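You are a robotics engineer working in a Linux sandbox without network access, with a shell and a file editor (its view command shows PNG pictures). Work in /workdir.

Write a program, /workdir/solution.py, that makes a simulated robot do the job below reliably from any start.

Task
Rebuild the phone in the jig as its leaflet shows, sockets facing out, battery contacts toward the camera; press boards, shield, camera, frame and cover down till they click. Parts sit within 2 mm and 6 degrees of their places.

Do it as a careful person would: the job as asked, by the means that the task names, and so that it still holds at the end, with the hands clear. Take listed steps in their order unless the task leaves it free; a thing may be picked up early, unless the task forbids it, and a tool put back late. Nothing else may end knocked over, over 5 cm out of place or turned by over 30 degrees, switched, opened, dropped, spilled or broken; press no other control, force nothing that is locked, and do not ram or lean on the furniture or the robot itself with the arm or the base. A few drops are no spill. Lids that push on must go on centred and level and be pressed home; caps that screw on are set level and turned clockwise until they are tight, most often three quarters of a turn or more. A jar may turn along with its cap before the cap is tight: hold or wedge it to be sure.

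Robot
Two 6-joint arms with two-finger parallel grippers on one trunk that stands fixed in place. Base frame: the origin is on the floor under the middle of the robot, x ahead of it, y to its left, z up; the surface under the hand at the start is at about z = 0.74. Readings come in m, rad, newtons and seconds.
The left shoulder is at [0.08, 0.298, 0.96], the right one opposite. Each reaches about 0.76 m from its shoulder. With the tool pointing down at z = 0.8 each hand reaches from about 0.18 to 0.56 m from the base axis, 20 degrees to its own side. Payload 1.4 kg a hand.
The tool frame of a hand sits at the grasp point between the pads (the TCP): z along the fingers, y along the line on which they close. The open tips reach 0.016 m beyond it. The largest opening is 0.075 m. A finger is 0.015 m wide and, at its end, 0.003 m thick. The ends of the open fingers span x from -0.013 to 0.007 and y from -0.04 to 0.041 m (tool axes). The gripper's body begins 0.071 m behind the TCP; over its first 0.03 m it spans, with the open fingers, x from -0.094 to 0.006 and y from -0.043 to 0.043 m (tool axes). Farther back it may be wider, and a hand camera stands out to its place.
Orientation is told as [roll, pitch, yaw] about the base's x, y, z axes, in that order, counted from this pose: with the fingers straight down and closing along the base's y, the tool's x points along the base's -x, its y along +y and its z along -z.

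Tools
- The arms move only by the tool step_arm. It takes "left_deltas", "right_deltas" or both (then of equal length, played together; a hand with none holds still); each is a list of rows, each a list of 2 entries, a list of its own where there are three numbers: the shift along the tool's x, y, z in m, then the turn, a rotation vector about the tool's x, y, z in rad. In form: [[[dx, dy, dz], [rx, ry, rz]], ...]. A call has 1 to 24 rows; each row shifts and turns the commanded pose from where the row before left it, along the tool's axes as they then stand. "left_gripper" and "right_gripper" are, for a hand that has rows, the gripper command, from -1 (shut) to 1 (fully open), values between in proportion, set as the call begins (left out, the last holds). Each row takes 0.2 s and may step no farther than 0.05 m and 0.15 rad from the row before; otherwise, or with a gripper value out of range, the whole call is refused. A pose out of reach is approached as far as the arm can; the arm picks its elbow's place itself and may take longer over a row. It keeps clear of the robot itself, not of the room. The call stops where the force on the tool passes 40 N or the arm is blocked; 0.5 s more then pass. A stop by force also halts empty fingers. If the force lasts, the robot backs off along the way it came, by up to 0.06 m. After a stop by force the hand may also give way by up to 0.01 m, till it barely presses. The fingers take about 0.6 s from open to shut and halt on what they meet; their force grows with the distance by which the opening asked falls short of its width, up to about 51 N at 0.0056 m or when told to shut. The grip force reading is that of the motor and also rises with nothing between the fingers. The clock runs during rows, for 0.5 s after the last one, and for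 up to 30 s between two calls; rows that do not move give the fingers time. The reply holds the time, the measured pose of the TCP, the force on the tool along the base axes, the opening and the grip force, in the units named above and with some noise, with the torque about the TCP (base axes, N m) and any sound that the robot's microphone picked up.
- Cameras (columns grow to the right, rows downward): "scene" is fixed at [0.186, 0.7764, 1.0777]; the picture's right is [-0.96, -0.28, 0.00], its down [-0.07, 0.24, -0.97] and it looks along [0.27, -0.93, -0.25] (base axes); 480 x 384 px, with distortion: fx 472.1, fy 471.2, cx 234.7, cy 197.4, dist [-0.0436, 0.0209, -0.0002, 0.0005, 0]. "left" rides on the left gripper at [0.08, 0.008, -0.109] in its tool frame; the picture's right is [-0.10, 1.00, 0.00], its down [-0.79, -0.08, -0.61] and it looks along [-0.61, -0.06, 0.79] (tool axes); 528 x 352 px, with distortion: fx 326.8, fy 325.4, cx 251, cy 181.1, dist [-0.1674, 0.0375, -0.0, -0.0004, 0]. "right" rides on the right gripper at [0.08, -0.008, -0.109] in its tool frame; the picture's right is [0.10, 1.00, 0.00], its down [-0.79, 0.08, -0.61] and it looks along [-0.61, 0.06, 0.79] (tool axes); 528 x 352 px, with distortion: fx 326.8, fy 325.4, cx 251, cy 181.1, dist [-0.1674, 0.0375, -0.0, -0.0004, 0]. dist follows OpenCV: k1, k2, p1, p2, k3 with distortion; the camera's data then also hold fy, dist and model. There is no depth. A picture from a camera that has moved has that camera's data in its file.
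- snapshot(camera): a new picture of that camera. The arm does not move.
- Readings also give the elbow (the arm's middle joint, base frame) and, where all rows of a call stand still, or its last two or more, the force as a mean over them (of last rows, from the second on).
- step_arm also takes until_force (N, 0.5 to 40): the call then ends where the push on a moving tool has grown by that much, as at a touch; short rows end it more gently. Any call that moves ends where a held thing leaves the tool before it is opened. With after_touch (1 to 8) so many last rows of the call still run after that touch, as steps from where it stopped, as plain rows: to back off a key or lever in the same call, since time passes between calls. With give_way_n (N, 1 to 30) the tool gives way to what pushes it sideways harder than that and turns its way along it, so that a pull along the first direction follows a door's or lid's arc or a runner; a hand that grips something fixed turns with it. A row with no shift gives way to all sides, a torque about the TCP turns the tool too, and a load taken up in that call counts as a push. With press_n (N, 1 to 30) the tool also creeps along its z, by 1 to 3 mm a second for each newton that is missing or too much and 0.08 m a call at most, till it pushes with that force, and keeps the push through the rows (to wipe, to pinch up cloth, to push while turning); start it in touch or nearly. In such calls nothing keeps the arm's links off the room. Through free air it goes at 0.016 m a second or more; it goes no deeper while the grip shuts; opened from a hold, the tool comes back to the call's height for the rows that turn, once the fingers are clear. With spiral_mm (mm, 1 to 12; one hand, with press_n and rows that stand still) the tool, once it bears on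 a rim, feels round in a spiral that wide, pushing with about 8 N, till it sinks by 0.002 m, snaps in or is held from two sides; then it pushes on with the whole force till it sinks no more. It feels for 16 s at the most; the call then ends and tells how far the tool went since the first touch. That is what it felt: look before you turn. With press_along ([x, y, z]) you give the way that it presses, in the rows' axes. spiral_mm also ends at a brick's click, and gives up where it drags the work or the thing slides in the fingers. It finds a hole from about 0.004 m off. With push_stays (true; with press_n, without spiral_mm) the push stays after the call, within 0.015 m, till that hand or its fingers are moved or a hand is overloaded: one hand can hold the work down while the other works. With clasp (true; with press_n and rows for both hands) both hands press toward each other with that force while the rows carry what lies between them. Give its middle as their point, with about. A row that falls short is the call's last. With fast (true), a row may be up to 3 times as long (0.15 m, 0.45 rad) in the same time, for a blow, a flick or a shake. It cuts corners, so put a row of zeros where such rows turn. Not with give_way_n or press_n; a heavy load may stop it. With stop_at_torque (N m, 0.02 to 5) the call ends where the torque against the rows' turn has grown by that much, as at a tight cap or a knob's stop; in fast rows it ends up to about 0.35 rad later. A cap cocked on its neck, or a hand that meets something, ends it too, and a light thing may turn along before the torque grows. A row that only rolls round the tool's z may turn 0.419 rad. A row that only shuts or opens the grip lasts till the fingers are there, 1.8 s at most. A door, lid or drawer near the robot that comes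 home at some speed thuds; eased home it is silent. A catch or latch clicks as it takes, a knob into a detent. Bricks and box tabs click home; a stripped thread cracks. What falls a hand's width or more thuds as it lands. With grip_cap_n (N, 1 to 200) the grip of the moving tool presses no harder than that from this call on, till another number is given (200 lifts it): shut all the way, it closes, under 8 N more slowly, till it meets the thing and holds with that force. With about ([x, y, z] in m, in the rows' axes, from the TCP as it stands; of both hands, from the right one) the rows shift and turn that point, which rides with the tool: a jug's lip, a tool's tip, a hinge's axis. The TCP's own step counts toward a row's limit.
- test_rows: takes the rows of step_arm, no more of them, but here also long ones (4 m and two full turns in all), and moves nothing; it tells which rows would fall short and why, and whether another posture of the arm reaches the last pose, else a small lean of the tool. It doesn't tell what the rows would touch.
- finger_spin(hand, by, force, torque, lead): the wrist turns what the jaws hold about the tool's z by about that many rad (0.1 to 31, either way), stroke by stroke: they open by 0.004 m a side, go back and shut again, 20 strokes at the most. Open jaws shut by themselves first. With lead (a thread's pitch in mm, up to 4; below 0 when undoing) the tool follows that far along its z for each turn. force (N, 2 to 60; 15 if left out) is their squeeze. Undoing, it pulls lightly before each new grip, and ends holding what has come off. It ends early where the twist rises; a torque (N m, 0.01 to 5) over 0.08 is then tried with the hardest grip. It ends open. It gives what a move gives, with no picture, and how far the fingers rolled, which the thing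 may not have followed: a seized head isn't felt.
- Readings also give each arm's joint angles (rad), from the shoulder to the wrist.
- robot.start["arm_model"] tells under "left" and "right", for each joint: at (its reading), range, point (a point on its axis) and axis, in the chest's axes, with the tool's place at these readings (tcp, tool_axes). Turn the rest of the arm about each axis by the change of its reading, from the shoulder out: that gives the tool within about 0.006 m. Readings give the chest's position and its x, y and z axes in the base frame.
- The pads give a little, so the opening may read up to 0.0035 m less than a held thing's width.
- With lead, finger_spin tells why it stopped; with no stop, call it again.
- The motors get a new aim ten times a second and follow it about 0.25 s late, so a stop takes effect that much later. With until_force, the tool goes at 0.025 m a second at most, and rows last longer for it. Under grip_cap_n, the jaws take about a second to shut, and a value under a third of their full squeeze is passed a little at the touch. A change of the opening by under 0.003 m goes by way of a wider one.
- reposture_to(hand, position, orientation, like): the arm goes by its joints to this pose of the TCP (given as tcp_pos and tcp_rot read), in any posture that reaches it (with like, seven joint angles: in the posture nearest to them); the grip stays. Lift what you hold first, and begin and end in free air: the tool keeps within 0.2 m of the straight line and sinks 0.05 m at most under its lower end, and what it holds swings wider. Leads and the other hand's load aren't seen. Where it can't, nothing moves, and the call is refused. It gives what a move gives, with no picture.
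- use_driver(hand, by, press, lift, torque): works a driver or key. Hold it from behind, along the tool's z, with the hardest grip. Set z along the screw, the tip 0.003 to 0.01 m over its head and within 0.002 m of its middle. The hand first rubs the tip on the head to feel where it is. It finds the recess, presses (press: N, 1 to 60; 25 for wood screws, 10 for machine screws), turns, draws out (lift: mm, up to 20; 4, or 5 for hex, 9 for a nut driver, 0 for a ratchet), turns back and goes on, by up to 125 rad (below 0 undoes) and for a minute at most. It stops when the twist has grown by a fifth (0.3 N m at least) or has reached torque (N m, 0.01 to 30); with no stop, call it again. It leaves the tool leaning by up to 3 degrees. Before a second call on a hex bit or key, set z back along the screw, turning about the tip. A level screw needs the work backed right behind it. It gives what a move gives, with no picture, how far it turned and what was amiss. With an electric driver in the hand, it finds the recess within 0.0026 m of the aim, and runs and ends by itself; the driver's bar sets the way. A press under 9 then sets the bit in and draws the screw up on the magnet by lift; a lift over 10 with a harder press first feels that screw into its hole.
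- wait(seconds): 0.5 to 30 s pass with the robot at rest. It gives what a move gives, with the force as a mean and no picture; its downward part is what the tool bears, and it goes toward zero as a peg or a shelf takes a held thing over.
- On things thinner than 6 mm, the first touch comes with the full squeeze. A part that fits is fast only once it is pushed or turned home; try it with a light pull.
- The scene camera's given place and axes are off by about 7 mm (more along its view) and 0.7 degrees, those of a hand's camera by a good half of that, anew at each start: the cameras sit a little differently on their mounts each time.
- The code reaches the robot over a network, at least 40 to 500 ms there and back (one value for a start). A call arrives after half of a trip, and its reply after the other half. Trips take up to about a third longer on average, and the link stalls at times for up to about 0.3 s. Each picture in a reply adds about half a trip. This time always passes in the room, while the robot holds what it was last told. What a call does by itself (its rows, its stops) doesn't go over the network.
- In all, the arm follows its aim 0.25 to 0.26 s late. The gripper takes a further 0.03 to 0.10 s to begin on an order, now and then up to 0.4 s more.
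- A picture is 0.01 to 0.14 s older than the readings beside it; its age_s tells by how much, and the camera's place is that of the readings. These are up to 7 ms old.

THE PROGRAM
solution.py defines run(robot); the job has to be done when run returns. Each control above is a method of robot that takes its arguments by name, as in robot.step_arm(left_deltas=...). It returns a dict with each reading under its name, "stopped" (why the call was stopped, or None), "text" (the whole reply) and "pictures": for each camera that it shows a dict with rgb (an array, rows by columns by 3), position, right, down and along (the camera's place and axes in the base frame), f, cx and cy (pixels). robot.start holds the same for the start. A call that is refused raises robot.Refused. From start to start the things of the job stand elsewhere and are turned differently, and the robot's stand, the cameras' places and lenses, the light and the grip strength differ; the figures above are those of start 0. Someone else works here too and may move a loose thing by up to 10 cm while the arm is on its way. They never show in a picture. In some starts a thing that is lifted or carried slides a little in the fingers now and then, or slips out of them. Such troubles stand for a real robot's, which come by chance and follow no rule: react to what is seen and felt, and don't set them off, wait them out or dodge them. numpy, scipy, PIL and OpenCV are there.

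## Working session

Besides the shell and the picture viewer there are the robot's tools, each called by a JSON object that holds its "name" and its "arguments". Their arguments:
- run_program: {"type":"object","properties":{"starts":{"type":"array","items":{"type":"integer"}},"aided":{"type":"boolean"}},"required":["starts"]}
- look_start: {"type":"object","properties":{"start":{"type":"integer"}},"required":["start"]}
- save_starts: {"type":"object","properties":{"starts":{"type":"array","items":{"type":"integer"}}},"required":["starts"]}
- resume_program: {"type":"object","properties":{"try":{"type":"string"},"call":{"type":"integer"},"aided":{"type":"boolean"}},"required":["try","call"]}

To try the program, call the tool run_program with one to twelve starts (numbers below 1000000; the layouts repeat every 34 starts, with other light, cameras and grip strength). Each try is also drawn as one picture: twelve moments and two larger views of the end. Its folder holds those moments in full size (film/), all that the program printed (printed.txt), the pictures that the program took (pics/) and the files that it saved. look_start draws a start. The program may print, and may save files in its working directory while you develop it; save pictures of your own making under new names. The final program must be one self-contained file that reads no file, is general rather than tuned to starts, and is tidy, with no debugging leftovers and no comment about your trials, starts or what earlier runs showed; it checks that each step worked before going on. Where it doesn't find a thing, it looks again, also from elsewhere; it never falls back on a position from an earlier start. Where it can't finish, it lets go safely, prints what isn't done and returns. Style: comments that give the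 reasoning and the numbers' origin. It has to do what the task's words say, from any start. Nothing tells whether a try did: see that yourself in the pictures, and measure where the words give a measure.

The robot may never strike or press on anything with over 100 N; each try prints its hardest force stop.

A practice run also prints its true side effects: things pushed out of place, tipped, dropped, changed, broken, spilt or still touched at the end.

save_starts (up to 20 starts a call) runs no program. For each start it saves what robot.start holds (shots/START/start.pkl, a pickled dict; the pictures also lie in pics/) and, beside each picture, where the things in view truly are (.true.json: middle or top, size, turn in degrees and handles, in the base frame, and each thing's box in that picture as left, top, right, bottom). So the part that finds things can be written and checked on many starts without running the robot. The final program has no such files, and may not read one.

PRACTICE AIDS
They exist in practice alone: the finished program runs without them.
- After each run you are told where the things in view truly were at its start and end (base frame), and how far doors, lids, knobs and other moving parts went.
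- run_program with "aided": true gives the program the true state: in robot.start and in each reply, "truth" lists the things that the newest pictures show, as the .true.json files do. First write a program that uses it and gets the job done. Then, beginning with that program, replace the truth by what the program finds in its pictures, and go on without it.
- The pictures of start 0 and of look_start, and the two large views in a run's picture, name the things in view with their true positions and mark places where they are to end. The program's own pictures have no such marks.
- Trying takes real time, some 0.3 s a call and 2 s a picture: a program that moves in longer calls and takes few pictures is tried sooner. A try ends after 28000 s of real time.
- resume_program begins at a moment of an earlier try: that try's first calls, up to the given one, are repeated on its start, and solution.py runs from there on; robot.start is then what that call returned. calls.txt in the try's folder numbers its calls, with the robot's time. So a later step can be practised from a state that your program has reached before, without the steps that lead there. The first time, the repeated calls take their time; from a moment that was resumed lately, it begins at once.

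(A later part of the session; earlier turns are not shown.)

```bash
cd /workdir && cat src/e_bench.py
```

```text
# ---------------------------------------------------------------------------------------------
# The bench: what stands where.

class Part(Thing):
    """A part of the phone.

    home:   where it lies on its board
    seat:   where it belongs, on the chassis
    hold:   the middle of what the fingers take it by, at the height of their tips
    widths: its width there along x and along y; None where the fingers have no room
    press:  where it is pressed till it clicks
    """

    def __init__(self, name, solids, home, seat, hold, widths, fit, press=()):
        super().__init__(name, solids)
        self.home, self.seat, self.hold, self.widths, self.press = home, pose(seat), np.array(hold, float), widths, press
        self.fit, self.site = fit, None


class Site:
    """The jig or a board, standing level on the mat, with the things that go with it."""

    def __init__(self, base, foot, layout):
        self.base, self.foot, self.layout = base, foot, layout
        self.parts = list(layout)
        self.fix = None

    @property
    def things(self):
        return [self.base] + self.parts


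def make_parts():
    return [
        Part("logic board", logic_shape(), pose((-46, 39.5, 14)), (0, 9, 4), (13, 14.6, 1.5), (15.8, 13.9), 0, [(0, 14.6, 1)]),
        Part("shield", shield_shape(), pose((34, 56, 12)), (-11, 23.6, 5), (0, 0, 0.5), (20.3, 16.3), -1, [(0, 0, 2.7)]),
        Part("camera", camera_shape(), pose((-8, -14, 14)), (0, 45.95, 3.1), (0, 0, 2.1), (11.8, 11.8), 1, [(0, 0, 7.2)]),
        Part("buzzer", buzzer_shape(), pose((40, -14, 14)), (17.05, 46.45, 3.1), (0, 0, 1.6), (10.8, 10.8), 1),
        Part("earphone socket", earphone_shape(), pose((-56, -14, 14)), (-17.55, 46.4, 3.1), (0, 0, 1.8), (8.8, 13.8), 1),
        Part("port board", port_shape(), pose((-42, -60, 14)), (-10.5, -48, 3.1), (0.5, 0, 1.8), (8.6, 12), 1, [(0.5, 0, 4.3)]),
        Part("speaker", speaker_shape(), pose((22, -60, 14)), (14.1, -48, 3.1), (0, 0, 1.8), (16.8, 12.1), 1),
        Part("frame", frame_shape(), pose((-46, 27, 11)), (0, 0, 2), (0, 0, 0.5), (59.1, None), -1, [(0, 25, 7.45)]),
        Part("battery", battery_shape(), pose((0, -76, 14), yaw=90), (-4.65, -15.5, 3.1), (0, 0, 3), (39.4, 45.6), 1),
        Part("cover", cover_shape(), pose((46, 25, 12)), (0, 0, 6.4), (0, 0, 0.5), (58.8, None), -1, [(0, 0, 4.3)]),
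    ]


class Bench:
    AT_REST = spread((0.7, 0.7, 0.05), (0.1, 0.1, 1.5))     # a part on its post, or the chassis in the jig
    WANDER = spread((0.15, 0.15, 0.01), (0.02, 0.02, 0.2))  # added for each picture, as their errors are alike
    NUDGED = spread((4, 4, 0.5), (1, 1, 8))
    SLID = spread(2.5, 5)
    WANDER_IN_HAND = spread(0.08, 0.05)

    def __init__(self, robot):
        self.arms = [Arm(robot, "left"), Arm(robot, "right")]
        self.parts = make_parts()
        self.chassis = Thing("chassis", chassis_shape())
        self.jig = Site(Thing("jig", jig_shape()), TABLE + 24, {self.chassis: np.eye(4)})
        self.boards = [Site(Thing("white board", white_board_shape()), TABLE, {part: part.home for part in self.parts[:7]}),
                       Site(Thing("grey board", grey_board_shape()), TABLE, {part: part.home for part in self.parts[7:]})]
        self.sites = [self.jig] + self.boards
        for site in self.sites:
            for thing in site.parts:
                thing.site = site

    def park(self, arm):
        side = 1 if arm.side == "left" else -1
        tool = pose([230, 400 * side, 930], tool_axes(0, 0))
        if np.linalg.norm(arm.tool[:3, 3] - tool[:3, 3]) > 60:
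            arm.travel(tool)

    def take_turn(self, arm):
        for other in self.arms:
            if other is not arm:
                self.park(other)

    def overlook(self, arm, point, distance=270, heading=0):
        """Takes the camera to where it has that point in the part of its picture that the fingers leave free."""
        self.take_turn(arm)
        ray = np.array([0, -0.25, 1]) / np.hypot(0.25, 1)
        for tilt in range(0, 61, 5):
            tool = pose(axes=tool_axes(heading, tilt))
            tool[:3, 3] = point - apply(tool @ arm.mount, distance * ray)
            if tool[2, 3] > CRUISE and arm.linkage.reaches(tool):
                arm.travel(tool, None if arm.held else 75)
                return True
        return False

    def seek(self, arm, site, picture):
        """Looks for a site all over a picture; gives the view that fits, or None."""
        camera = picture.pose
        hiding = [thing for thing in (arm.fingers, arm.held) if thing]
        plan = Plan(picture, camera, [(thing, thing.pose) for thing in hiding], (250, 850, -500, 500), TABLE + 12, 3.5)
        known = site.fix is not None
        offsets = {thing: inverse(site.base.pose) @ thing.pose if known else site.layout[thing] for thing in site.parts}
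        offsets[site.base] = np.eye(4)
        best = None
        for _, at in plan.matches([(offsets[thing], solid) for thing in site.things for solid in thing.solids],
                                  site.foot, range(0, 360, 10), 175):
            copies = [copy.copy(thing) for thing in site.things]
            for thing, twin in zip(site.things, copies):
                twin.pose, twin.spread = at @ offsets[thing], self.AT_REST * (thing is not site.base)
            # The match has fixed the direction to the site. Its distance and slant are as poor as the readings.
            ray, camera_spread = at[:3, 3] - camera[:3, 3], spread(4, (2.5, 2.5, 4))
            camera_spread[:3, :3] += 0.04 ** 2 * np.outer(ray, ray)
            view = best_view(picture, camera, at[:3, 3], camera_spread, copies, hiding, restarts=1)
            if best is None or view.merit > best.merit:
                best = view
        if best is None or best.merit < 100 or best.support(*best.traced) < 0.55:
            return None
        return best

    def sight(self, arm, site, picture):
        """Finds a site anew, and fixes its pose if it had none or has been moved."""
        view = self.seek(arm, site, picture)
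        if view is None:
            return False
        seen_from = inverse(view.poses[0]) @ view.camera
        if site.fix is not None:
            camera, camera_spread = arm.camera(site, 1)
            miss = twist_between(camera @ inverse(arm.mount), site.base.pose @ seen_from @ inverse(arm.mount))
            if miss @ np.linalg.solve(camera_spread + spread(2, 0.5), miss) > 30:
                site.fix = None
        if site.fix is None:
            site.fix, site.base.pose = object(), view.poses[0]
            believed = arm.camera(site, 1)[0] @ inverse(seen_from)
            site.base.pose = pose([*believed[:2, 3], site.foot], yaw=yaw_of(believed))
        for thing, twin, at in zip(site.parts, view.traced[1:], view.poses[1:]):
            thing.pose, thing.spread = site.base.pose @ inverse(view.poses[0]) @ at, self.AT_REST
        true_tool = site.base.pose @ seen_from @ inverse(arm.mount)
        arm.error.learn(arm.joints, site, twist_between(arm.tool, true_tool), spread(1.5, 0.4))
        return True

    def survey(self):
        """Sweeps the mat within reach, each arm its own half, till the jig and both boards are found."""
        left, right = self.arms
        for arm, x, y in [(left, 520, 150), (right, 540, -150), (left, 580, 0), (right, 520, -300), (left, 500, 300),
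                          (right, 620, 30), (left, 420, 100), (right, 420, -100), (left, 650, 200), (right, 650, -200)]:
            if all(site.fix for site in self.sites):
                return
            if self.overlook(arm, np.array([x, y, TABLE]), 360):
                picture = arm.picture()
                for site in self.sites:
                    if site.fix is None:
                        self.sight(arm, site, picture)
        missing = [site.base.name for site in self.sites if site.fix is None]
        if missing:
            raise Trouble("not found: " + ", ".join(missing))

    def acquaint(self, arm, site):
        """An arm that has not seen a site yet is off by too much for the edges alone."""
        if not any(sample["fix"] is site.fix for sample in arm.error.samples):
            self.resight(arm, site)

    def resight(self, arm, site):
        for distance, heading in ((290, 0), (380, 0), (320, 30), (320, -30)):
            if self.overlook(arm, site.base.pose[:3, 3], distance, heading) and self.sight(arm, site, arm.picture()):
                return
        raise Trouble(f"the {site.base.name} is not to be seen")

    def look(self, arm, site):
        """Takes a picture and brings the camera's pose and those of the things in it up to date."""
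        picture = arm.picture()
        carried = [thing for thing in (arm.fingers, arm.held) if thing]
        for thing in site.parts:
            thing.spread = thing.spread + self.WANDER
        for thing in carried:
            thing.spread = thing.spread + self.WANDER_IN_HAND
        camera, camera_spread = arm.camera(site, 1)
        view = best_view(picture, camera, arm.tool[:3, 3], 2 * camera_spread, site.things + carried)
        doubtful = [thing for thing, count in zip(view.traced, view.sought)
                    if isinstance(thing, Part) and count > 10 and view.support(thing) < 0.45]
        for thing in doubtful:
            before, thing.spread = thing.spread, self.SLID if thing.carried else self.NUDGED
            second = best_view(picture, view.camera, arm.tool[:3, 3], 2 * camera_spread, view.traced, good=1, restarts=2)
            if second.support(thing) > max(0.4, view.support(thing) + 0.1):
                view = second
            else:
                thing.spread = before
        if view.support(*site.things) > 0.42:
            arm.error.learn(arm.joints, site, twist_between(arm.tool, view.camera @ inverse(arm.mount)), 0.5 * view.spread_of())
            for thing in site.parts + carried:
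                if view.support(thing) > 0.35:
                    thing.pose, thing.spread = view.pose_of(thing), view.spread_of(thing)
        return view
```

```bash
cd /workdir && cat devh.py exp1.py exp3.py exp6.py mont.py build.sh solution.py
```

```text
"""development harness"""
import sys,time,pickle,os; sys.path.insert(0,'/workdir')
os.environ['OMP_NUM_THREADS']='1'
import numpy as np, cv2
import prog as S
from prog import *
np.set_printoptions(precision=2,suppress=True,linewidth=200)
SKIP=('stopped in','t:','left_','right_','chest','left joints','right joints')
class Rob:
    def __init__(s,robot,start=None,n=0): s.robot=robot; s.start=start or robot.start; s.Refused=robot.Refused; s.n=n; s.truth={}; s.t=0; s.t0=time.time(); s.log=[]
    def __getstate__(s): return {}
    def __getattr__(s,name):
        if name.startswith('__'): raise AttributeError(name)
        def f(**kw):
            r=getattr(s.robot,name)(**kw); s.n+=1; s.t=r.get('t',s.t)
            for t in r.get('truth',[]) or []: s.truth[t['name']]=t
            s.log.append((s.n,name,kw,{k:v for k,v in r.items() if k not in('pictures','truth')}))
            if name!='snapshot':
                ex=[l for l in r['text'].split('\n') if l.strip() and not l.startswith(SKIP)]
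                if ex or r.get('stopped'): print(f'   [{s.n}] stopped={r.get("stopped")!r}',ex)
            return r
        return f
def gam(im,g=0.65): return (255*(np.clip(im,0,255)/255)**g).astype(np.uint8)[...,::-1].copy()
def zoom(view,centre=None,half=(70,50),scale=4,mode='pd'):
    P=view.picture
    if centre is None:
        f=[at for t,at in view.placed if t.name=='fingers'][0]; centre=apply(f,TIP+[0,0,3])
    c=P.project(np.array(centre,float)); hx,hy=half
    X,Y=np.meshgrid(np.arange(hx,-hx,-1/scale),np.arange(hy,-hy,-1/scale)); uv=np.stack([X,Y],-1)+c
    im=gam(P.sample(uv)); out=[]
    if 'p' in mode: out.append(im.copy())
    if 'd' in mode:
        E=Edges(P,view.placed,len(view.traced),3); d=im.copy()
        w,pl=agreement(E.place,E.worth,np.zeros(len(E.place)),1.0) if len(E.place) else ([],[])
        for u,ww,wt in zip(E.uv,w,E.weight):
            a=(np.array(half)-(u-c))*scale
            cv2.circle(d,tuple((a*16).astype(int)),18,(0,255,0) if ww>0.2*wt else (0,0,255),-1,cv2.LINE_AA,4)
        out.append(d)
    if 'r' in mode: out.append(gam(cv2.GaussianBlur(cast(uv/P.f,view.placed)[1][...,:3].astype(np.float32),(0,0),0.5*scale)))
    return np.hstack(out)
def tw(T): return (to_twist(T)*[1,1,1,57.3,57.3,57.3]).round(2)
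def instrument(R,verbose=True,keep=True):
    os.makedirs('z',exist_ok=True)
    look0=S.Bench.look; sight0=S.Bench.sight
    def look(self,arm,site,*a,**k):
        cam,sp=arm.camera(site,1); v=look0(self,arm,site,*a,**k)
        d=twist_between(cam@inverse(arm.mount),v.camera@inverse(arm.mount))*[1,1,1,57.3,57.3,57.3]
        if verbose: print(f' look[{R.n}] {arm.side[0]} {site.base.name[:5]} q{v.support(*[t for t in v.traced if not t.carried]):.2f} d',d.round(1),'sd',np.sqrt(np.diag(sp))[:3].round(1),' '.join(f'{t.name[:3]}{v.support(t):.2f}' for t,n in zip(v.traced,v.sought) if n>3))
        if keep:
            cv2.imwrite(f'z/{R.n:03d}.jpg',zoom(v),[cv2.IMWRITE_JPEG_QUALITY,88])
            w=copy.copy(v); w.picture=copy.copy(v.picture); w.picture.rgb=v.picture.rgb.astype(np.uint8)
            pickle.dump(w,open(f'z/{R.n:03d}.pkl','wb'))
        return v
    def sight(self,arm,site,*a,**k):
        ok=sight0(self,arm,site,*a,**k); print(f' sight[{R.n}]',arm.side,site.base.name,ok,(site.base.pose[:3,3],round(yaw_of(site.base.pose),1)) if ok else ''); return ok
    cr0=S.Arm.creep
    def creep(self,tool,*a,**k):
        n=R.n; tr=[]; mv=self.move
        def move(*aa,**kk): mv(*aa,**kk); tr.append(self.tool[:3,3]-tool[:3,3])
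        self.move=move
        try: ok=cr0(self,tool,*a,**k)
        finally: del self.move
        if verbose: print(f'  creep[{R.n}] {ok}',' '.join('(%.1f %.1f %.1f)'%tuple(x) for x in tr),'F',self.force)
        return ok
    S.Arm.creep=creep
    S.Bench.look=look; S.Bench.sight=sight
def loadview(f):
    v=pickle.load(open(f,'rb')); v.picture.rgb=v.picture.rgb.astype(np.float32); return v
def checkpoint(R,obj,tag):
    pickle.dump((R.n,R.start,obj),open(f'ck_{tag}.pkl','wb')); print(f'CHECKPOINT {tag} call {R.n} t={R.t} real={time.time()-R.t0:.0f}')
def restore(robot,f):
    n,start,b=pickle.load(open(f,'rb')); R=Rob(robot,start,n)
    for a in b.arms: a.robot=R
    return R,b
from devh import *
def grip_pose(part,heading,tilt,point=None,depth=2.5):
    t=np.radians(tilt); p=part.hold if point is None else np.array(point,float)
    ahead=min(6.2,(min(depth/max(np.tan(t),1e-3),18.6)-depth*np.tan(t))/3)
    h=np.radians(90+heading); H=pose(axes=tool_axes(90+heading,tilt))
    H[:3,3]=p-ahead*np.array([np.cos(h),np.sin(h),0])-H[:3,:3]@TIP
    return H
def plan(b,part,headings=(0,),arms=None):
    out=[]
    for arm in arms or b.arms:
        for hd in headings:
            for tilt in range(30,51,5):
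                G=grip_pose(part,hd,tilt)
                if all(arm.linkage.reaches(arm.tool_for(raised(T@G,dz),s)) for T,s in((part.pose,part.site),(b.chassis.pose@part.seat,b.jig)) for dz in(0,)):
                    out.append((tilt+abs(hd)/10,arm,hd,tilt)); break
    return min(out,key=lambda a:a[0])[1:]
def pick(b,arm,part,hd,tilt,force=15):
    site=part.site; G=grip_pose(part,hd,tilt); w=part.widths[(hd//90)%2]
    b.take_turn(arm); b.acquaint(arm,site)
    gap=min(75,w+(5 if 'logic' in part.name else 10))
    arm.travel(arm.tool_for(raised(part.pose@G,50),site),gap); b.look(arm,site)
    arm.move(line(arm.command,arm.tool_for(raised(part.pose@G,12),site),8))
    arm.creep(arm.tool_for(raised(part.pose@G,7),site),1,2); b.look(arm,site)
    arm.creep(arm.tool_for(raised(part.pose@G,4),site),0.8,1)
    arm.creep(arm.tool_for(part.pose@G,site),1.0,0.5); v=b.look(arm,site)
    print('hand vs plan',tw(inverse(part.pose)@arm.hand(site)@inverse(G)))
    before=inverse(arm.hand(site))@part.pose; t0=arm.tool
    arm.grip(0,grip_cap_n=force); print('gap',arm.gap,arm.reply[arm.side+'_finger_force'],'moved',twist_between(t0,arm.tool)[:3])
    part.pose=inverse(arm.camera(site)[0])@part.pose; part.carried=True; site.parts.remove(part); arm.held=part; part.site=None
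    part.spread=spread((.7,.7,.4),(2,2,2))
    v=b.look(arm,site); print('closed',tw(inverse(before)@inverse(arm.fingers.pose)@part.pose))
    part.spread=spread((.7,.7,.4),(2,2,2))
    arm.move(line(arm.command,raised(arm.command,45),5)); v=b.look(arm,site); print('lifted',tw(inverse(before)@inverse(arm.fingers.pose)@part.pose),arm.gap,np.sqrt(np.diag(part.spread))*[1,1,1,57,57,57])
def off(b,arm,part): return tw(inverse(b.chassis.pose@part.seat)@(arm.camera(b.jig)[0]@part.pose if part.carried else part.pose))
def aim(b,arm,part,dz,d=(0,0)):
    return arm.tool_for(raised(b.chassis.pose@part.seat@pose([*d,0]),dz)@inverse(part.pose)@arm.fingers.pose,b.jig)
def hover(b,arm,part):
    b.acquaint(arm,b.jig)
    arm.travel(aim(b,arm,part,45)); b.look(arm,b.jig)
    arm.move(line(arm.command,aim(b,arm,part,14),8))
    arm.creep(aim(b,arm,part,9),1,2); b.look(arm,b.jig)
    arm.creep(aim(b,arm,part,3),0.5,1); b.look(arm,b.jig); print('off',off(b,arm,part))
def release(b,arm,part,w):
    part.pose=arm.camera(b.jig)[0]@part.pose; part.carried=False; arm.held=None; part.site=b.jig; b.jig.parts.append(part)
    arm.grip(w+4); part.spread=spread((.7,.7,.7),(2,2,2)); b.look(arm,b.jig); print('released',off(b,arm,part),arm.gap)
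    arm.move(line(arm.command,raised(arm.command,40),5)); part.spread=spread((.7,.7,.7),(2,2,2)); b.look(arm,b.jig); print('cleared',off(b,arm,part))
def run(robot):
    R=Rob(robot); instrument(R); b=Bench(R); b.survey()
    part=b.parts[0]; arm,hd,tilt=plan(b,part); print(arm.side,hd,tilt)
    pick(b,arm,part,hd,tilt); hover(b,arm,part)
    checkpoint(R,b,'a')
    down=arm.command[:3,:3].T@[0,0,-1]
    arm.follow([arm.command]*3,press_n=10,spiral_mm=3,press_along=down.tolist()); print(off(b,arm,part),arm.force,arm.gap); print(arm.reply['text'])
    b.look(arm,b.jig); print('off',off(b,arm,part))
    release(b,arm,part,15.8)
from exp1 import *
import traceback
NAMES={'logic board':'teal logic board','shield':'silver shield cover','camera':'square camera module','buzzer':'round gold buzzer motor','earphone socket':'blue earphone socket','speaker':'black ringer speaker','port board':'green port board','frame':'white middle frame','battery':'slim black battery','cover':'red back cover'}
def tr(R,part):
    t=R.truth.get(NAMES[part.name]); c=R.truth.get('stripped grey chassis')
    if t and c: print('   TRUTH',part.name,t['centre'],t['yaw'],t['tilt'],t['foot_top_z'],'chassis',c['centre'],c['yaw'])
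def one(R,b,i):
    part=b.parts[i]; print('=====',part.name,R.n,R.t)
    arm,hd,tilt=plan(b,part,(0,-90,90) if part.name=='battery' else (0,)); print(arm.side,hd,tilt)
    pick(b,arm,part,hd,tilt); hover(b,arm,part); tr(R,part)
    checkpoint(R,b,f'{i}h')
    down=arm.command[:3,:3].T@[0,0,-1]
    arm.follow([arm.command]*3,press_n=10 if part.press else 4,spiral_mm=3,press_along=down.tolist()); print(off(b,arm,part),arm.force,arm.reply[arm.side+'_mean force'],arm.gap)
    b.look(arm,b.jig); print('off',off(b,arm,part)); tr(R,part)
    release(b,arm,part,part.widths[(hd//90)%2]); tr(R,part)
    checkpoint(R,b,f'{i}e')
def run(robot):
    R=Rob(robot); instrument(R); b=Bench(R); b.survey()
    try:
        for i in range(7): one(R,b,i)
    except Exception: traceback.print_exc(file=sys.stdout)
from devh import *
from exp1 import grip_pose
from exp3 import tr
import traceback
def entry(part,arm):
    sx=1 if arm.side=='left' else -1
    low=part.corners[part.corners[:,2]<0.01]; size=np.ptp(low,axis=0)[:2]
    slope=part.fit*np.maximum(1.4/(size-1),0.03)*[sx,1]
    R=turn([slope[1],-slope[0],0]); T=pose(axes=R)
    T[:3,3]=[abs(part.fit)*1.0*sx,abs(part.fit)*1.6,-apply(T,low)[:,2].min()]
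    return T
def plan(b,part,headings=(0,),arms=None):
    out=[]
    for arm in arms or b.arms:
        for hd in headings:
            for tilt in range(25,51,5):
                G=grip_pose(part,hd,tilt)
                tools=[arm.tool_for(T@G,s) for T,s in((part.pose,part.site),(b.chassis.pose@part.seat@entry(part,arm),b.jig))]
                if all(arm.linkage.reaches(t) for t in tools):
                    el=min(arm.linkage.solve(t)[0][2] for t in tools)
                    out.append((tilt+abs(hd)/10+40*max(0,1.0-el),arm,hd,tilt))
    return min(out,key=lambda a:a[0])[1:]
def pick(b,arm,part,hd,tilt,force=20):
    site=part.site; G=grip_pose(part,hd,tilt); w=part.widths[(hd//90)%2]
    b.take_turn(arm); b.acquaint(arm,site)
    gap=min(75,w+(5 if 'logic' in part.name else 8))
    arm.travel(arm.tool_for(raised(part.pose@G,50),site),gap); b.look(arm,site)
    arm.move(line(arm.command,arm.tool_for(raised(part.pose@G,12),site),8))
    arm.creep(arm.tool_for(raised(part.pose@G,7),site),1.5,2); b.look(arm,site)
    arm.creep(arm.tool_for(raised(part.pose@G,4),site),1,1.5)
    for i in range(4):
        arm.creep(arm.tool_for(part.pose@G,site),1.0,0.5); v=b.look(arm,site)
        e=tw(inverse(part.pose)@arm.hand(site)@inverse(G)); print('hand vs plan',e)
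        if abs(e[2])<0.6 and abs(e[0])<1: break
    t0=arm.tool
    arm.grip(0,grip_cap_n=force); print('gap',arm.gap,arm.reply[arm.side+'_finger_force'],'moved',twist_between(t0,arm.tool)[:3])
    part.spread=spread((1,1,.12),(1.5,1.5,2)); v=b.look(arm,site)
    print('closed: tip in part',apply(inverse(part.pose)@arm.hand(site),TIP),tw(inverse(part.pose)@arm.hand(site)@inverse(G))[3:])
    part.pose=inverse(arm.camera(site)[0])@part.pose; part.carried=True; site.parts.remove(part); arm.held=part; part.site=None
    part.spread=part.spread+spread(.15,.7)
    arm.lift(35); v=b.look(arm,site); print('lifted: tip in part',apply(inverse(part.pose)@arm.fingers.pose,TIP),tw(inverse(part.pose)@arm.fingers.pose@inverse(G))[3:],arm.gap,np.sqrt(np.diag(part.spread))*[1,1,1,57,57,57])
def off(b,arm,part): return tw(inverse(b.chassis.pose@part.seat)@(arm.camera(b.jig)[0]@part.pose if part.carried else part.pose))
def aim(b,arm,part,dz,E):
    return arm.tool_for(raised(b.chassis.pose@part.seat@E,dz)@inverse(part.pose)@arm.fingers.pose,b.jig)
def hover(b,arm,part,E):
    b.acquaint(arm,b.jig)
    arm.travel(aim(b,arm,part,45,E)); b.look(arm,b.jig)
    arm.move(line(arm.command,aim(b,arm,part,14,E),8))
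    arm.creep(aim(b,arm,part,9,E),1.5,2); b.look(arm,b.jig)
    arm.creep(aim(b,arm,part,3.5,E),1,1.2); b.look(arm,b.jig); print('hover',off(b,arm,part),'entry',tw(E))
def land(b,arm,part,E):
    arm.creep(aim(b,arm,part,0.6,E),0.6,0.6,steps=12); b.look(arm,b.jig); print('landed',off(b,arm,part),arm.force)
    C=b.chassis.pose[:3,:3]; sx=1 if arm.side=='left' else -1
    F=lambda lat,down: C@np.array([-0.6*sx*lat,-0.8*lat,-down])
    arm.bear(F(0,1.5)); b.look(arm,b.jig); print('N1.5',off(b,arm,part),arm.force)
    if part.fit:
        for lat in (1,2,3):
            arm.bear(F(lat,1.5)); b.look(arm,b.jig); print('lat',lat,off(b,arm,part),arm.force)
    arm.bear(F(0.5*abs(part.fit),0)); b.look(arm,b.jig); print('eased',off(b,arm,part),arm.force)
def release(b,arm,part,w):
    part.pose=arm.camera(b.jig)[0]@part.pose; part.carried=False; arm.held=None; part.site=b.jig; b.jig.parts.append(part)
    arm.grip(arm.gap+4); part.spread=spread((.7,.7,.7),(6,6,2)); b.look(arm,b.jig); print('released',off(b,arm,part),arm.gap)
    arm.load=np.zeros(3)
    arm.lift(45); part.spread=spread((.7,.7,.7),(3,3,2)); b.look(arm,b.jig); print('cleared',off(b,arm,part))
def press(b,arm,part,tilt,point,forces=(2,4,6,9,13,18)):
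    H=pose(axes=tool_axes(90,tilt)); H[:3,3]=np.array(point)-H[:3,:3]@TIP
    T=lambda dz: arm.tool_for(raised(part.pose@H,dz),b.jig)
    arm.move(line(arm.command,T(12),10),0); arm.creep(T(6),1,2); b.look(arm,b.jig); arm.creep(T(0.8),1,0.8)
    for f in forces:
        arm.bear(np.array([0,0,-f])); print('press',f,arm.force)
        if 'heard' in arm.reply['text']: break
    arm.bear(np.zeros(3),15); b.look(arm,b.jig); print('tip',apply(inverse(part.pose)@arm.hand(b.jig),TIP))
    arm.lift(45); part.spread=spread((.7,.7,.7),(3,3,2)); b.look(arm,b.jig); print('pressed',off(b,arm,part))
def one(R,b,i):
    part=b.parts[i]; print('=====',part.name,R.n,R.t)
    arm,hd,tilt=plan(b,part,(0,-90,90) if part.name=='battery' else (0,)); print(arm.side,hd,tilt)
    E=entry(part,arm); pick(b,arm,part,hd,tilt); hover(b,arm,part,E); tr(R,part)
    checkpoint(R,b,f'{i}h'); n=len(R.log)
    land(b,arm,part,E); tr(R,part)
    release(b,arm,part,part.widths[(hd//90)%2]); tr(R,part)
    if part.press and not any('snap' in l[3].get('text','') for l in R.log[n:]):
        press(b,arm,part,tilt,part.press[0]); tr(R,part)
    checkpoint(R,b,f'{i}e')
def run(robot):
    R=Rob(robot); instrument(R); b=Bench(R); b.survey()
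    try:
        for i in range(7): one(R,b,i)
    except Exception: traceback.print_exc(file=sys.stdout)
    print('\n'*60)
import sys,cv2,numpy as np
def mont(files,cols,out,scale=1.0,labels=None):
    ims=[cv2.imread(f) if isinstance(f,str) else f for f in files]
    ims=[cv2.resize(i,None,fx=scale,fy=scale,interpolation=cv2.INTER_CUBIC if scale>1 else cv2.INTER_AREA) if scale!=1 else i for i in ims]
    h=max(i.shape[0] for i in ims); w=max(i.shape[1] for i in ims)
    rows=(len(ims)+cols-1)//cols
    M=np.zeros((rows*h,cols*w,3),np.uint8)
    for k,i in enumerate(ims):
        r,c=divmod(k,cols); M[r*h:r*h+i.shape[0],c*w:c*w+i.shape[1]]=i
        l=labels[k] if labels else (files[k].split('/')[-1] if isinstance(files[k],str) else str(k))
        cv2.putText(M,str(l),(c*w+3,r*h+14),0,0.45,(0,255,255),1)
    cv2.imwrite(out,M)
if __name__=='__main__':
    mont(sys.argv[4:],int(sys.argv[2]),sys.argv[1],float(sys.argv[3]))
#!/bin/sh
cd /workdir; cat src/[a-z]_*.py > prog.py
import sys; sys.path.insert(0,'/workdir')
from exp4 import run
```

View /workdir/start0/pics/000_scene.png

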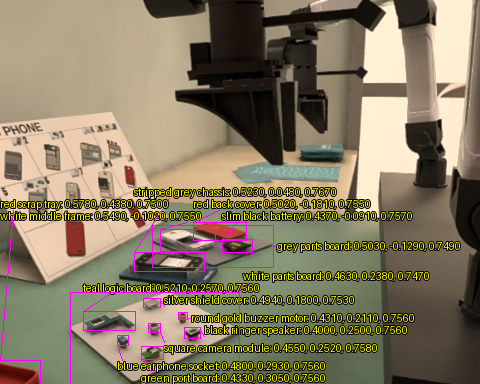

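```bash
cd /workdir && ls runs runs/017_start0 | head -80; ls v | tail -40; cat shots/0/pics/*left.true.json 2>/dev/null | head -c 3000
```

```text
runs:
002_start1
004_start0
005_start0
006_start0
007_start28
007_start30
008_start0
008_start5
009_start0
009_start5
010_start0
011_start0
012_start0
012_start5
013_start0
014_start0
015_start0
016_start0
017_start0
018_start0
018_start7

runs/017_start0:
calls.txt
ck_0e.pkl
ck_0h.pkl
ck_1e.pkl
ck_1h.pkl
ck_2e.pkl
ck_2h.pkl
ck_3e.pkl
ck_3h.pkl
ck_4e.pkl
ck_4h.pkl
ck_5e.pkl
ck_5h.pkl
ck_6e.pkl
ck_6h.pkl
film
film.png
pics
printed.txt
solution.py
z
a.png
b.png
{"time_s": 0.0, "things": [{"name": "blue earphone socket", "centre": [0.48, 0.293, 0.756], "size": [0.009, 0.014, 0.005], "yaw": -121.0, "tilt": 0, "foot_top_z": [0.754, 0.759], "box": [276, 183, 285, 194]}, {"name": "round gold buzzer motor", "centre": [0.431, 0.211, 0.756], "size": [0.011, 0.011, 0.005], "yaw": -121.0, "tilt": 0, "foot_top_z": [0.754, 0.759], "box": [213, 160, 221, 168]}, {"name": "black ringer speaker", "centre": [0.4, 0.25, 0.756], "size": [0.017, 0.012, 0.005], "yaw": -121.0, "tilt": 0, "foot_top_z": [0.754, 0.759], "box": [236, 134, 251, 149]}, {"name": "slim black battery", "centre": [0.437, -0.091, 0.757], "size": [0.04, 0.046, 0.006], "yaw": -30.0, "tilt": 0, "foot_top_z": [0.754, 0.76], "box": [16, 167, 45, 197]}, {"name": "teal logic board", "centre": [0.521, 0.257, 0.756], "size": [0.049, 0.054, 0.004], "yaw": -121.0, "tilt": 0, "foot_top_z": [0.754, 0.758], "box": [236, 192, 271, 228]}, {"name": "silver shield cover", "centre": [0.494, 0.18, 0.753], "size": [0.02, 0.016, 0.003], "yaw": -121.0, "tilt": 0, "foot_top_z": [0.752, 0.755], "box": [196, 193, 212, 206]}, {"name": "square camera module", "centre": [0.455, 0.252, 0.758], "size": [0.012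, 0.012, 0.008], "yaw": -121.0, "tilt": 0, "foot_top_z": [0.754, 0.762], "box": [244, 171, 255, 182]}, {"name": "green port board", "centre": [0.433, 0.305, 0.756], "size": [0.024, 0.012, 0.005], "yaw": -121.0, "tilt": 0, "foot_top_z": [0.754, 0.759], "box": [277, 153, 297, 167]}, {"name": "white middle frame", "centre": [0.549, -0.102, 0.755], "size": [0.059, 0.119, 0.008], "yaw": -120.0, "tilt": 0, "foot_top_z": [0.751, 0.759], "box": [39, 205, 76, 259]}, {"name": "red back cover", "centre": [0.502, -0.181, 0.755], "size": [0.059, 0.119, 0.005], "yaw": -120.0, "tilt": 0, "foot_top_z": [0.752, 0.757], "box": [-11, 186, 24, 241]}, {"name": "white parts board", "centre": [0.463, 0.238, 0.747], "size": [0.17, 0.17, 0.014], "yaw": -121.0, "tilt": 0, "foot_top_z": [0.74, 0.754], "box": [171, 104, 321, 232]}, {"name": "cracked display", "centre": [0.453, 0.453, 0.756], "size": [0.034, 0.042, 0.004], "yaw": -90.0, "tilt": 0, "foot_top_z": [0.754, 0.758], "box": [380, 150, 409, 179]}, {"name": "black spares board", "centre": [0.453, 0.453, 0.747], "size": [0.08, 0.08, 0.014], "yaw": -90.0, "tilt": 0, "foot_top_z": [0.74, 0.754], "box": [361, 131, 423, 185]}, {"name": "grey parts board", "centre": [0.503, -0.129, 0.749], "size": [0.17, 0.2, 0.018], "yaw": -120.0, "tilt": 0, "foot_top_z": [0.74, 0.758], "box": [-14, 145, 88, 259]}, {"name": "stripped grey chassis", "centre": [0.523, 0.048, 0.767], "size": [0.055, 0.115, 0.006], "yaw": -90.0, "tilt": 0, "foot_top_z": [0.764, 0.77], "box": [97, 194, 130, 220]}, {"name": "red scrap tray", "centre": [0.578, 0.438, 0.75], "size": [0.11, 0.09, 0.02], "yaw": -90.0, "tilt": 0, "foot_top_z": [0.74, 0.76], "box": [394, 203, 412, 217]}]}
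```

```bash
cd /workdir && ls runs/017_start0/z | head -200 | tr '\n' ' '; grep -v '^ look\|creep' runs/017_start0/printed.txt | cut -c1-200 | head -130
```

```text
005.jpg 005.pkl 012.jpg 012.pkl 021.jpg 021.pkl 028.jpg 028.pkl 045.jpg 045.pkl 062.jpg 062.pkl 064.jpg 064.pkl 066.jpg 066.pkl 068.jpg 068.pkl 073.jpg 073.pkl 077.jpg 077.pkl 086.jpg 086.pkl 088.jpg 088.pkl 090.jpg 090.pkl 092.jpg 092.pkl 094.jpg 094.pkl 096.jpg 096.pkl 100.jpg 100.pkl 119.jpg 119.pkl 121.jpg 121.pkl 123.jpg 123.pkl 125.jpg 125.pkl 129.jpg 129.pkl 140.jpg 140.pkl 149.jpg 149.pkl 151.jpg 151.pkl 153.jpg 153.pkl 155.jpg 155.pkl 157.jpg 157.pkl 159.jpg 159.pkl 161.jpg 161.pkl 163.jpg 163.pkl 168.jpg 168.pkl 177.jpg 177.pkl 179.jpg 179.pkl 181.jpg 181.pkl 185.jpg 185.pkl 197.jpg 197.pkl 214.jpg 214.pkl 220.jpg 220.pkl 222.jpg 222.pkl 224.jpg 224.pkl 226.jpg 226.pkl 232.jpg 232.pkl 243.jpg 243.pkl 246.jpg 246.pkl 248.jpg 248.pkl 250.jpg 250.pkl 252.jpg 252.pkl 254.jpg 254.pkl 256.jpg 256.pkl 258.jpg 258.pkl 260.jpg 260.pkl 265.jpg 265.pkl 270.jpg 270.pkl 272.jpg 272.pkl 274.jpg 274.pkl 278.jpg 278.pkl 283.jpg 283.pkl 285.jpg 285.pkl 287.jpg 287.pkl 289.jpg 289.pkl 293.jpg 293.pkl 310.jpg 310.pkl 316.jpg 316.pkl 318.jpg 318.pkl 320.jpg 320.pkl 322.jpg 322.pkl 324.jpg 324.pkl 326.jpg 326.pkl 328.jpg 328.pkl 330.jpg 330.pkl 332.jpg 332.pkl 339.jpg 339.pkl 358.jpg 358.pkl 365.jpg 365.pkl 367.jpg 367.pkl 369.jpg 369.pkl 371.jpg 371.pkl 376.jpg 376.pkl 379.jpg 379.pkl 392.jpg 392.pkl 394.jpg 394.pkl 396.jpg 396.pkl 398.jpg 398.pkl 400.jpg 400.pkl 402.jpg 402.pkl 404.jpg 404.pkl 406.jpg 406.pkl 408.jpg 408.pkl 415.jpg 415.pkl 425.jpg 425.pkl 430.jpg 430.pkl 432.jpg 432.pkl 434.jpg 434.pkl 436.jpg 436.pkl 441.jpg 441.pkl 446.jpg 446.pkl 456.jpg 456.pkl 458.jpg 458.pkl  sight[3] left jig True (array([539.2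 ,  37.07, 764.  ]), np.float64(-89.5))
 sight[3] left white board True (array([460.53, 229.89, 740.  ]), np.float64(-119.9))
 sight[3] left grey board True (array([ 506.78, -136.28,  740.  ]), np.float64(-118.7))
===== logic board 3 4.5
left 0 25
hand vs plan [-1.25  0.91 -0.42 -0.1  -0.04 -0.08]
hand vs plan [-1.09  0.54 -0.85  0.6   0.31 -0.1 ]
hand vs plan [-3.56  5.83  0.83  1.32 -1.99  0.1 ]
hand vs plan [-0.84  1.64 -0.74  0.51  0.33 -0.28]
gap 15.2 19.4 moved [-0.1  0.8  0.1]
closed: tip in part [12.93 14.86  0.83] [ 0.48  0.17 -0.17]
lifted: tip in part [12.94 14.93  1.01] [ 0.69 -0.21 -0.29] 15.2 [0.04 0.17 0.13 0.16 0.17 0.15]
hover [ 0.49  0.2   2.52 -0.25  0.14  0.08] entry [ 0.  0. -0.  0.  0.  0.]
   TRUTH logic board [0.532, 0.048, 0.773] -90.0 0 [0.77, 0.775] chassis [0.523, 0.048, 0.767] -90.0
CHECKPOINT 0h call 77 t=86.5 real=99
   [79] stopped=None ['heard: snap']
landed [ 0.11 -0.25  0.43  0.03  0.04  0.28] [-3.9  3.2  0.3]
N1.5 [ 0.05 -0.09  0.3  -0.07  0.11  0.29] [-0.2  0.5  2.2]
eased [ 0.05 -0.15  0.39 -0.14  0.25  0.35] [-2.1  1.4 -0.8]
   TRUTH logic board [0.532, 0.048, 0.771] -90.0 0 [0.769, 0.773] chassis [0.523, 0.048, 0.767] -90.0
released [ 0.09 -0.2   0.4  -0.17  0.15  0.29] 19.8
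cleared [ 0.02  0.21  0.2  -0.07  0.19  0.07]
   TRUTH logic board [0.532, 0.048, 0.77] -90.0 0 [0.768, 0.772] chassis [0.523, 0.048, 0.767] -90.0
CHECKPOINT 0e call 94 t=102.2 real=118
===== shield 94 102.2
left 0 30
hand vs plan [-0.42  0.94 -0.06  0.11 -0.05 -0.09]
gap 19.8 16.9 moved [ 0.3 -0.4  0.1]
closed: tip in part [-0.08  0.37  0.63] [ 0.42 -0.07 -0.01]
lifted: tip in part [-0.07  0.29  0.59] [0.17 0.18 0.28] 19.8 [0.15 0.31 0.16 0.58 0.8  1.14]
hover [ 0.97  0.48  4.65 -5.22  4.35  0.12] entry [ 1.    1.6   1.48 -5.24  4.16  0.  ]
   TRUTH shield [0.548, 0.058, 0.775] -90.0 7 [0.772, 0.778] chassis [0.523, 0.048, 0.767] -90.0
CHECKPOINT 1h call 140 t=150.0 real=169
landed [ 2.48  0.74  2.39 -5.13  3.96 -0.36] [-6.2  4.7  0.7]
N1.5 [ 2.41  0.66  1.88 -5.27  3.94 -0.39] [-4.1  3.1  1.8]
lat 1 [ 2.28  0.58  1.51 -5.14  4.06 -0.62] [-0.9  0.8  3.5]
lat 2 [ 1.35 -0.44  1.54 -5.4   4.42 -0.64] [ 0.2 -0.8  3.6]
lat 3 [ 0.   -1.12  1.51 -5.57  4.77 -0.83] [-1.8  0.9  3.1]
eased [-0.14 -0.73  1.59 -5.33  4.74 -0.74] [-1.9  1.2  1.7]
   TRUTH shield [0.546, 0.059, 0.772] -91.0 6 [0.769, 0.775] chassis [0.523, 0.048, 0.767] -90.0
released [ 0.53 -0.55  1.91  0.63  0.14 -0.74] 23.900000000000002
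cleared [-0.23 -0.34  2.27  1.07  3.85 -5.12]
   TRUTH shield [0.546, 0.06, 0.773] -100.0 0 [0.771, 0.774] chassis [0.523, 0.048, 0.767] -90.0
press 2 [-3.8  0.3 -0.3]
press 4 [ 0.7 -1.   1.8]
press 6 [ 2.6 -3.   3.7]
   [175] stopped=None ['heard: snap']
press 9 [-0.3  0.1  4.4]
tip [ 0.96 -1.19  1.92]
pressed [-0.23 -1.97  2.08  0.05  1.02 -5.74]
   TRUTH shield [0.546, 0.059, 0.771] -96.0 0 [0.77, 0.773] chassis [0.523, 0.048, 0.767] -90.0
CHECKPOINT 1e call 179 t=200.7 real=246
===== camera 179 200.7
left 0 25
hand vs plan [ 1.44  0.39 -0.49  0.3  -0.3  -0.2 ]
hand vs plan [-0.67 -1.4  -1.25 -0.25 -0.06  0.17]
hand vs plan [-0.83 -0.9   0.36  0.14  0.14  0.14]
gap 10.9 22.9 moved [-0.4  0.  -0.1]
closed: tip in part [-0.05 -2.77  2.38] [-0.02  0.15  0.71]
lifted: tip in part [-0.05 -2.81  2.38] [0.   0.19 0.79] 10.9 [0.16 0.27 0.17 0.95 1.15 1.4 ]
hover [ 1.46  1.91  5.25  7.65 -7.47  0.24] entry [ 1.    1.6   1.52  7.43 -7.43  0.  ]
   TRUTH camera [0.57, 0.048, 0.776] -89.0 11 [0.771, 0.782] chassis [0.523, 0.048, 0.767] -90.0
CHECKPOINT 2h call 243 t=264.0 real=328
landed [ 0.8   0.46  1.31  7.42 -7.18  0.15] [-4.4  2.4  0.5]
N1.5 [ 0.85  0.64  1.04  7.57 -7.12  0.13] [-3.   0.4  1.2]
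lat 1 [ 0.68  0.36  0.66  7.67 -6.89  0.02] [ 0.4 -0.3  1.9]
lat 2 [ 0.2  -0.3   0.71  7.45 -6.58  0.1 ] [-1.8  0.7  2. ]
lat 3 [-0.07 -0.44  0.58  7.41 -6.49  0.1 ] [-1.4  1.3  2.7]
eased [ 0.57  0.6   1.13  7.86 -6.57  0.09] [-0.4  1.7  1.1]
   TRUTH camera [0.569, 0.049, 0.772] -89.0 10 [0.767, 0.777] chassis [0.523, 0.048, 0.767] -90.0
released [ 0.76  0.71  1.04  2.66 -1.82  0.05] 14.9
cleared [ 0.17  0.58  0.77  1.92 -1.16 -0.34]
   TRUTH camera [0.568, 0.049, 0.772] -92.0 0 [0.769, 0.776] chassis [0.523, 0.048, 0.767] -90.0
   [268] stopped=None ['heard: snap']
press 2 [-1.1  1.1  1.5]
tip [-1.1   0.49  7.  ]
pressed [ 0.06 -0.57  0.92  1.71 -0.46 -1.46]
   TRUTH camera [0.569, 0.048, 0.771] -91.0 0 [0.767, 0.775] chassis [0.523, 0.048, 0.767] -90.0
CHECKPOINT 2e call 272 t=294.8 real=381
===== buzzer 272 294.8
left 0 25
hand vs plan [-0.07 -0.12 -0.01 -0.   -0.12 -0.2 ]
gap 9.9 19.5 moved [ 0.5 -0.2 -0.2]
closed: tip in part [-0.21 -0.93  1.25] [ 0.33  0.21 -0.18]
lifted: tip in part [-0.18 -0.93  1.21] [-0.14  0.38 -0.18] 9.9 [0.13 0.27 0.17 1.04 1.31 2.11]
hover [ 0.52 -1.16  3.1   7.46 -7.78  0.34] entry [ 1.    1.6   1.08  8.19 -8.19  0.  ]
   TRUTH buzzer [0.568, 0.031, 0.773] -90.0 11 [0.769, 0.776] chassis [0.523, 0.048, 0.767] -90.0
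CHECKPOINT 3h call 310 t=336.8 real=439
landed [ 2.18  0.87  2.14  7.92 -8.24 -0.21] [-1.7  1.4  0.2]
N1.5 [ 1.77  0.62  1.85  7.69 -8.2  -0.42] [-0.4  0.4  0.7]
lat 1 [ 1.66  0.83  1.68  7.59 -8.18 -0.38] [ 0.5 -0.5  1.5]
lat 2 [ 1.59  0.91  1.62  7.73 -8.12 -0.39] [ 4.2 -2.4  1.3]
lat 3 [ 1.55  0.82  1.61  7.63 -8.08 -0.44] [ 2.8 -2.5  0.9]
eased [ 1.25  0.44  2.24  7.48 -8.06 -0.44] [ 2.4 -1.6  0.6]
   TRUTH buzzer [0.569, 0.03, 0.772] -91.0 11 [0.768, 0.775] chassis [0.523, 0.048, 0.767] -90.0
released [ 0.52  0.15  0.77  0.36 -8.79 -0.98] 13.899999999999999
cleared [ 0.45  0.04  0.73  1.58 -7.34 -0.94]
   TRUTH buzzer [0.569, 0.031, 0.77] -92.0 4 [0.768, 0.773] chassis [0.523, 0.048, 0.767] -90.0
CHECKPOINT 3e call 330 t=357.4 real=470
===== earphone socket 330 357.4
left 0 25
hand vs plan [ 0.11 -1.22 -1.27 -0.08 -0.13 -0.03]
hand vs plan [-0.35 -0.56 -0.45 -0.04 -0.13  0.03]
gap 8.1 23.4 moved [-1.2  0.3 -1. ]
closed: tip in part [-0.12 -3.21  0.42] [ 0.   -0.02  0.23]
lifted: tip in part [-0.12 -3.2   0.41] [ 0.12 -0.04  0.21] 8.1 [0.26 0.28 0.17 0.83 1.32 1.79]
hover [ -0.57   1.92   5.4    6.18 -10.04   0.42] entry [  1.     1.6    1.53   6.27 -10.28   0.  ]
   TRUTH earphone socket [0.57, 0.067, 0.775] -90.0 12 [0.771, 0.779] chassis [0.523, 0.048, 0.767] -90.0
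CHECKPOINT 4h call 379 t=407.4 real=511
landed [  2.29   2.35   1.9    6.76 -10.28  -0.03] [ 1.2 -0.2  0.7]
N1.5 [  2.33   2.29   1.76   6.75 -10.24  -0.03] [0.7 0.  2.9]
lat 1 [  2.3    2.25   1.73   6.8  -10.24   0.02] [ 2.2 -1.4  3.6]
lat 2 [  2.29   1.98   1.71   6.78 -10.15  -0.02] [ 2.7 -2.   3.8]
lat 3 [  2.15   1.26   1.81   6.71 -10.06  -0.03] [ 0.  -0.3  2.7]
eased [  2.29   0.89   1.86   6.8  -10.23  -0.03] [ 4.  -1.8  0.5]
   TRUTH earphone socket [0.569, 0.064, 0.772] -91.0 13 [0.768, 0.776] chassis [0.523, 0.048, 0.767] -90.0
   [403] stopped=None ['heard: pop']
released [ 2.81  0.59  1.12  1.31 -9.02  0.1 ] 11.799999999999999
cleared [  2.73   0.43   0.99   0.56 -10.44   0.56]
   TRUTH earphone socket [0.569, 0.064, 0.771] -90.0 14 [0.767, 0.774] chassis [0.523, 0.048, 0.767] -90.0
CHECKPOINT 4e call 406 t=443.3 real=567
===== port board 406 443.3
left 0 25
hand vs plan [ 1.41 -0.46 -0.05  0.08 -0.29 -0.03]
hand vs plan [ 0.41 -0.02  0.12  0.09 -0.04 -0.01]
gap 8.4 19.2 moved [2.8 0.9 0.3]
closed: tip in part [ 0.37 -0.43  2.08] [-0.66 -0.11  0.26]
lifted: tip in part [ 0.39 -0.39  2.1 ] [-1.02 -0.11 -0.  ] 8.4 [0.09 0.23 0.16 0.65 0.67 0.84]
hover [ 1.13  2.56  5.73  7.52 -3.62  0.44] entry [ 1.    1.6   1.49  7.1  -3.49  0.  ]
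   TRUTH port board [0.477, 0.058, 0.776] -90.0 7 [0.772, 0.779] chassis [0.523, 0.048, 0.767] -90.0
```

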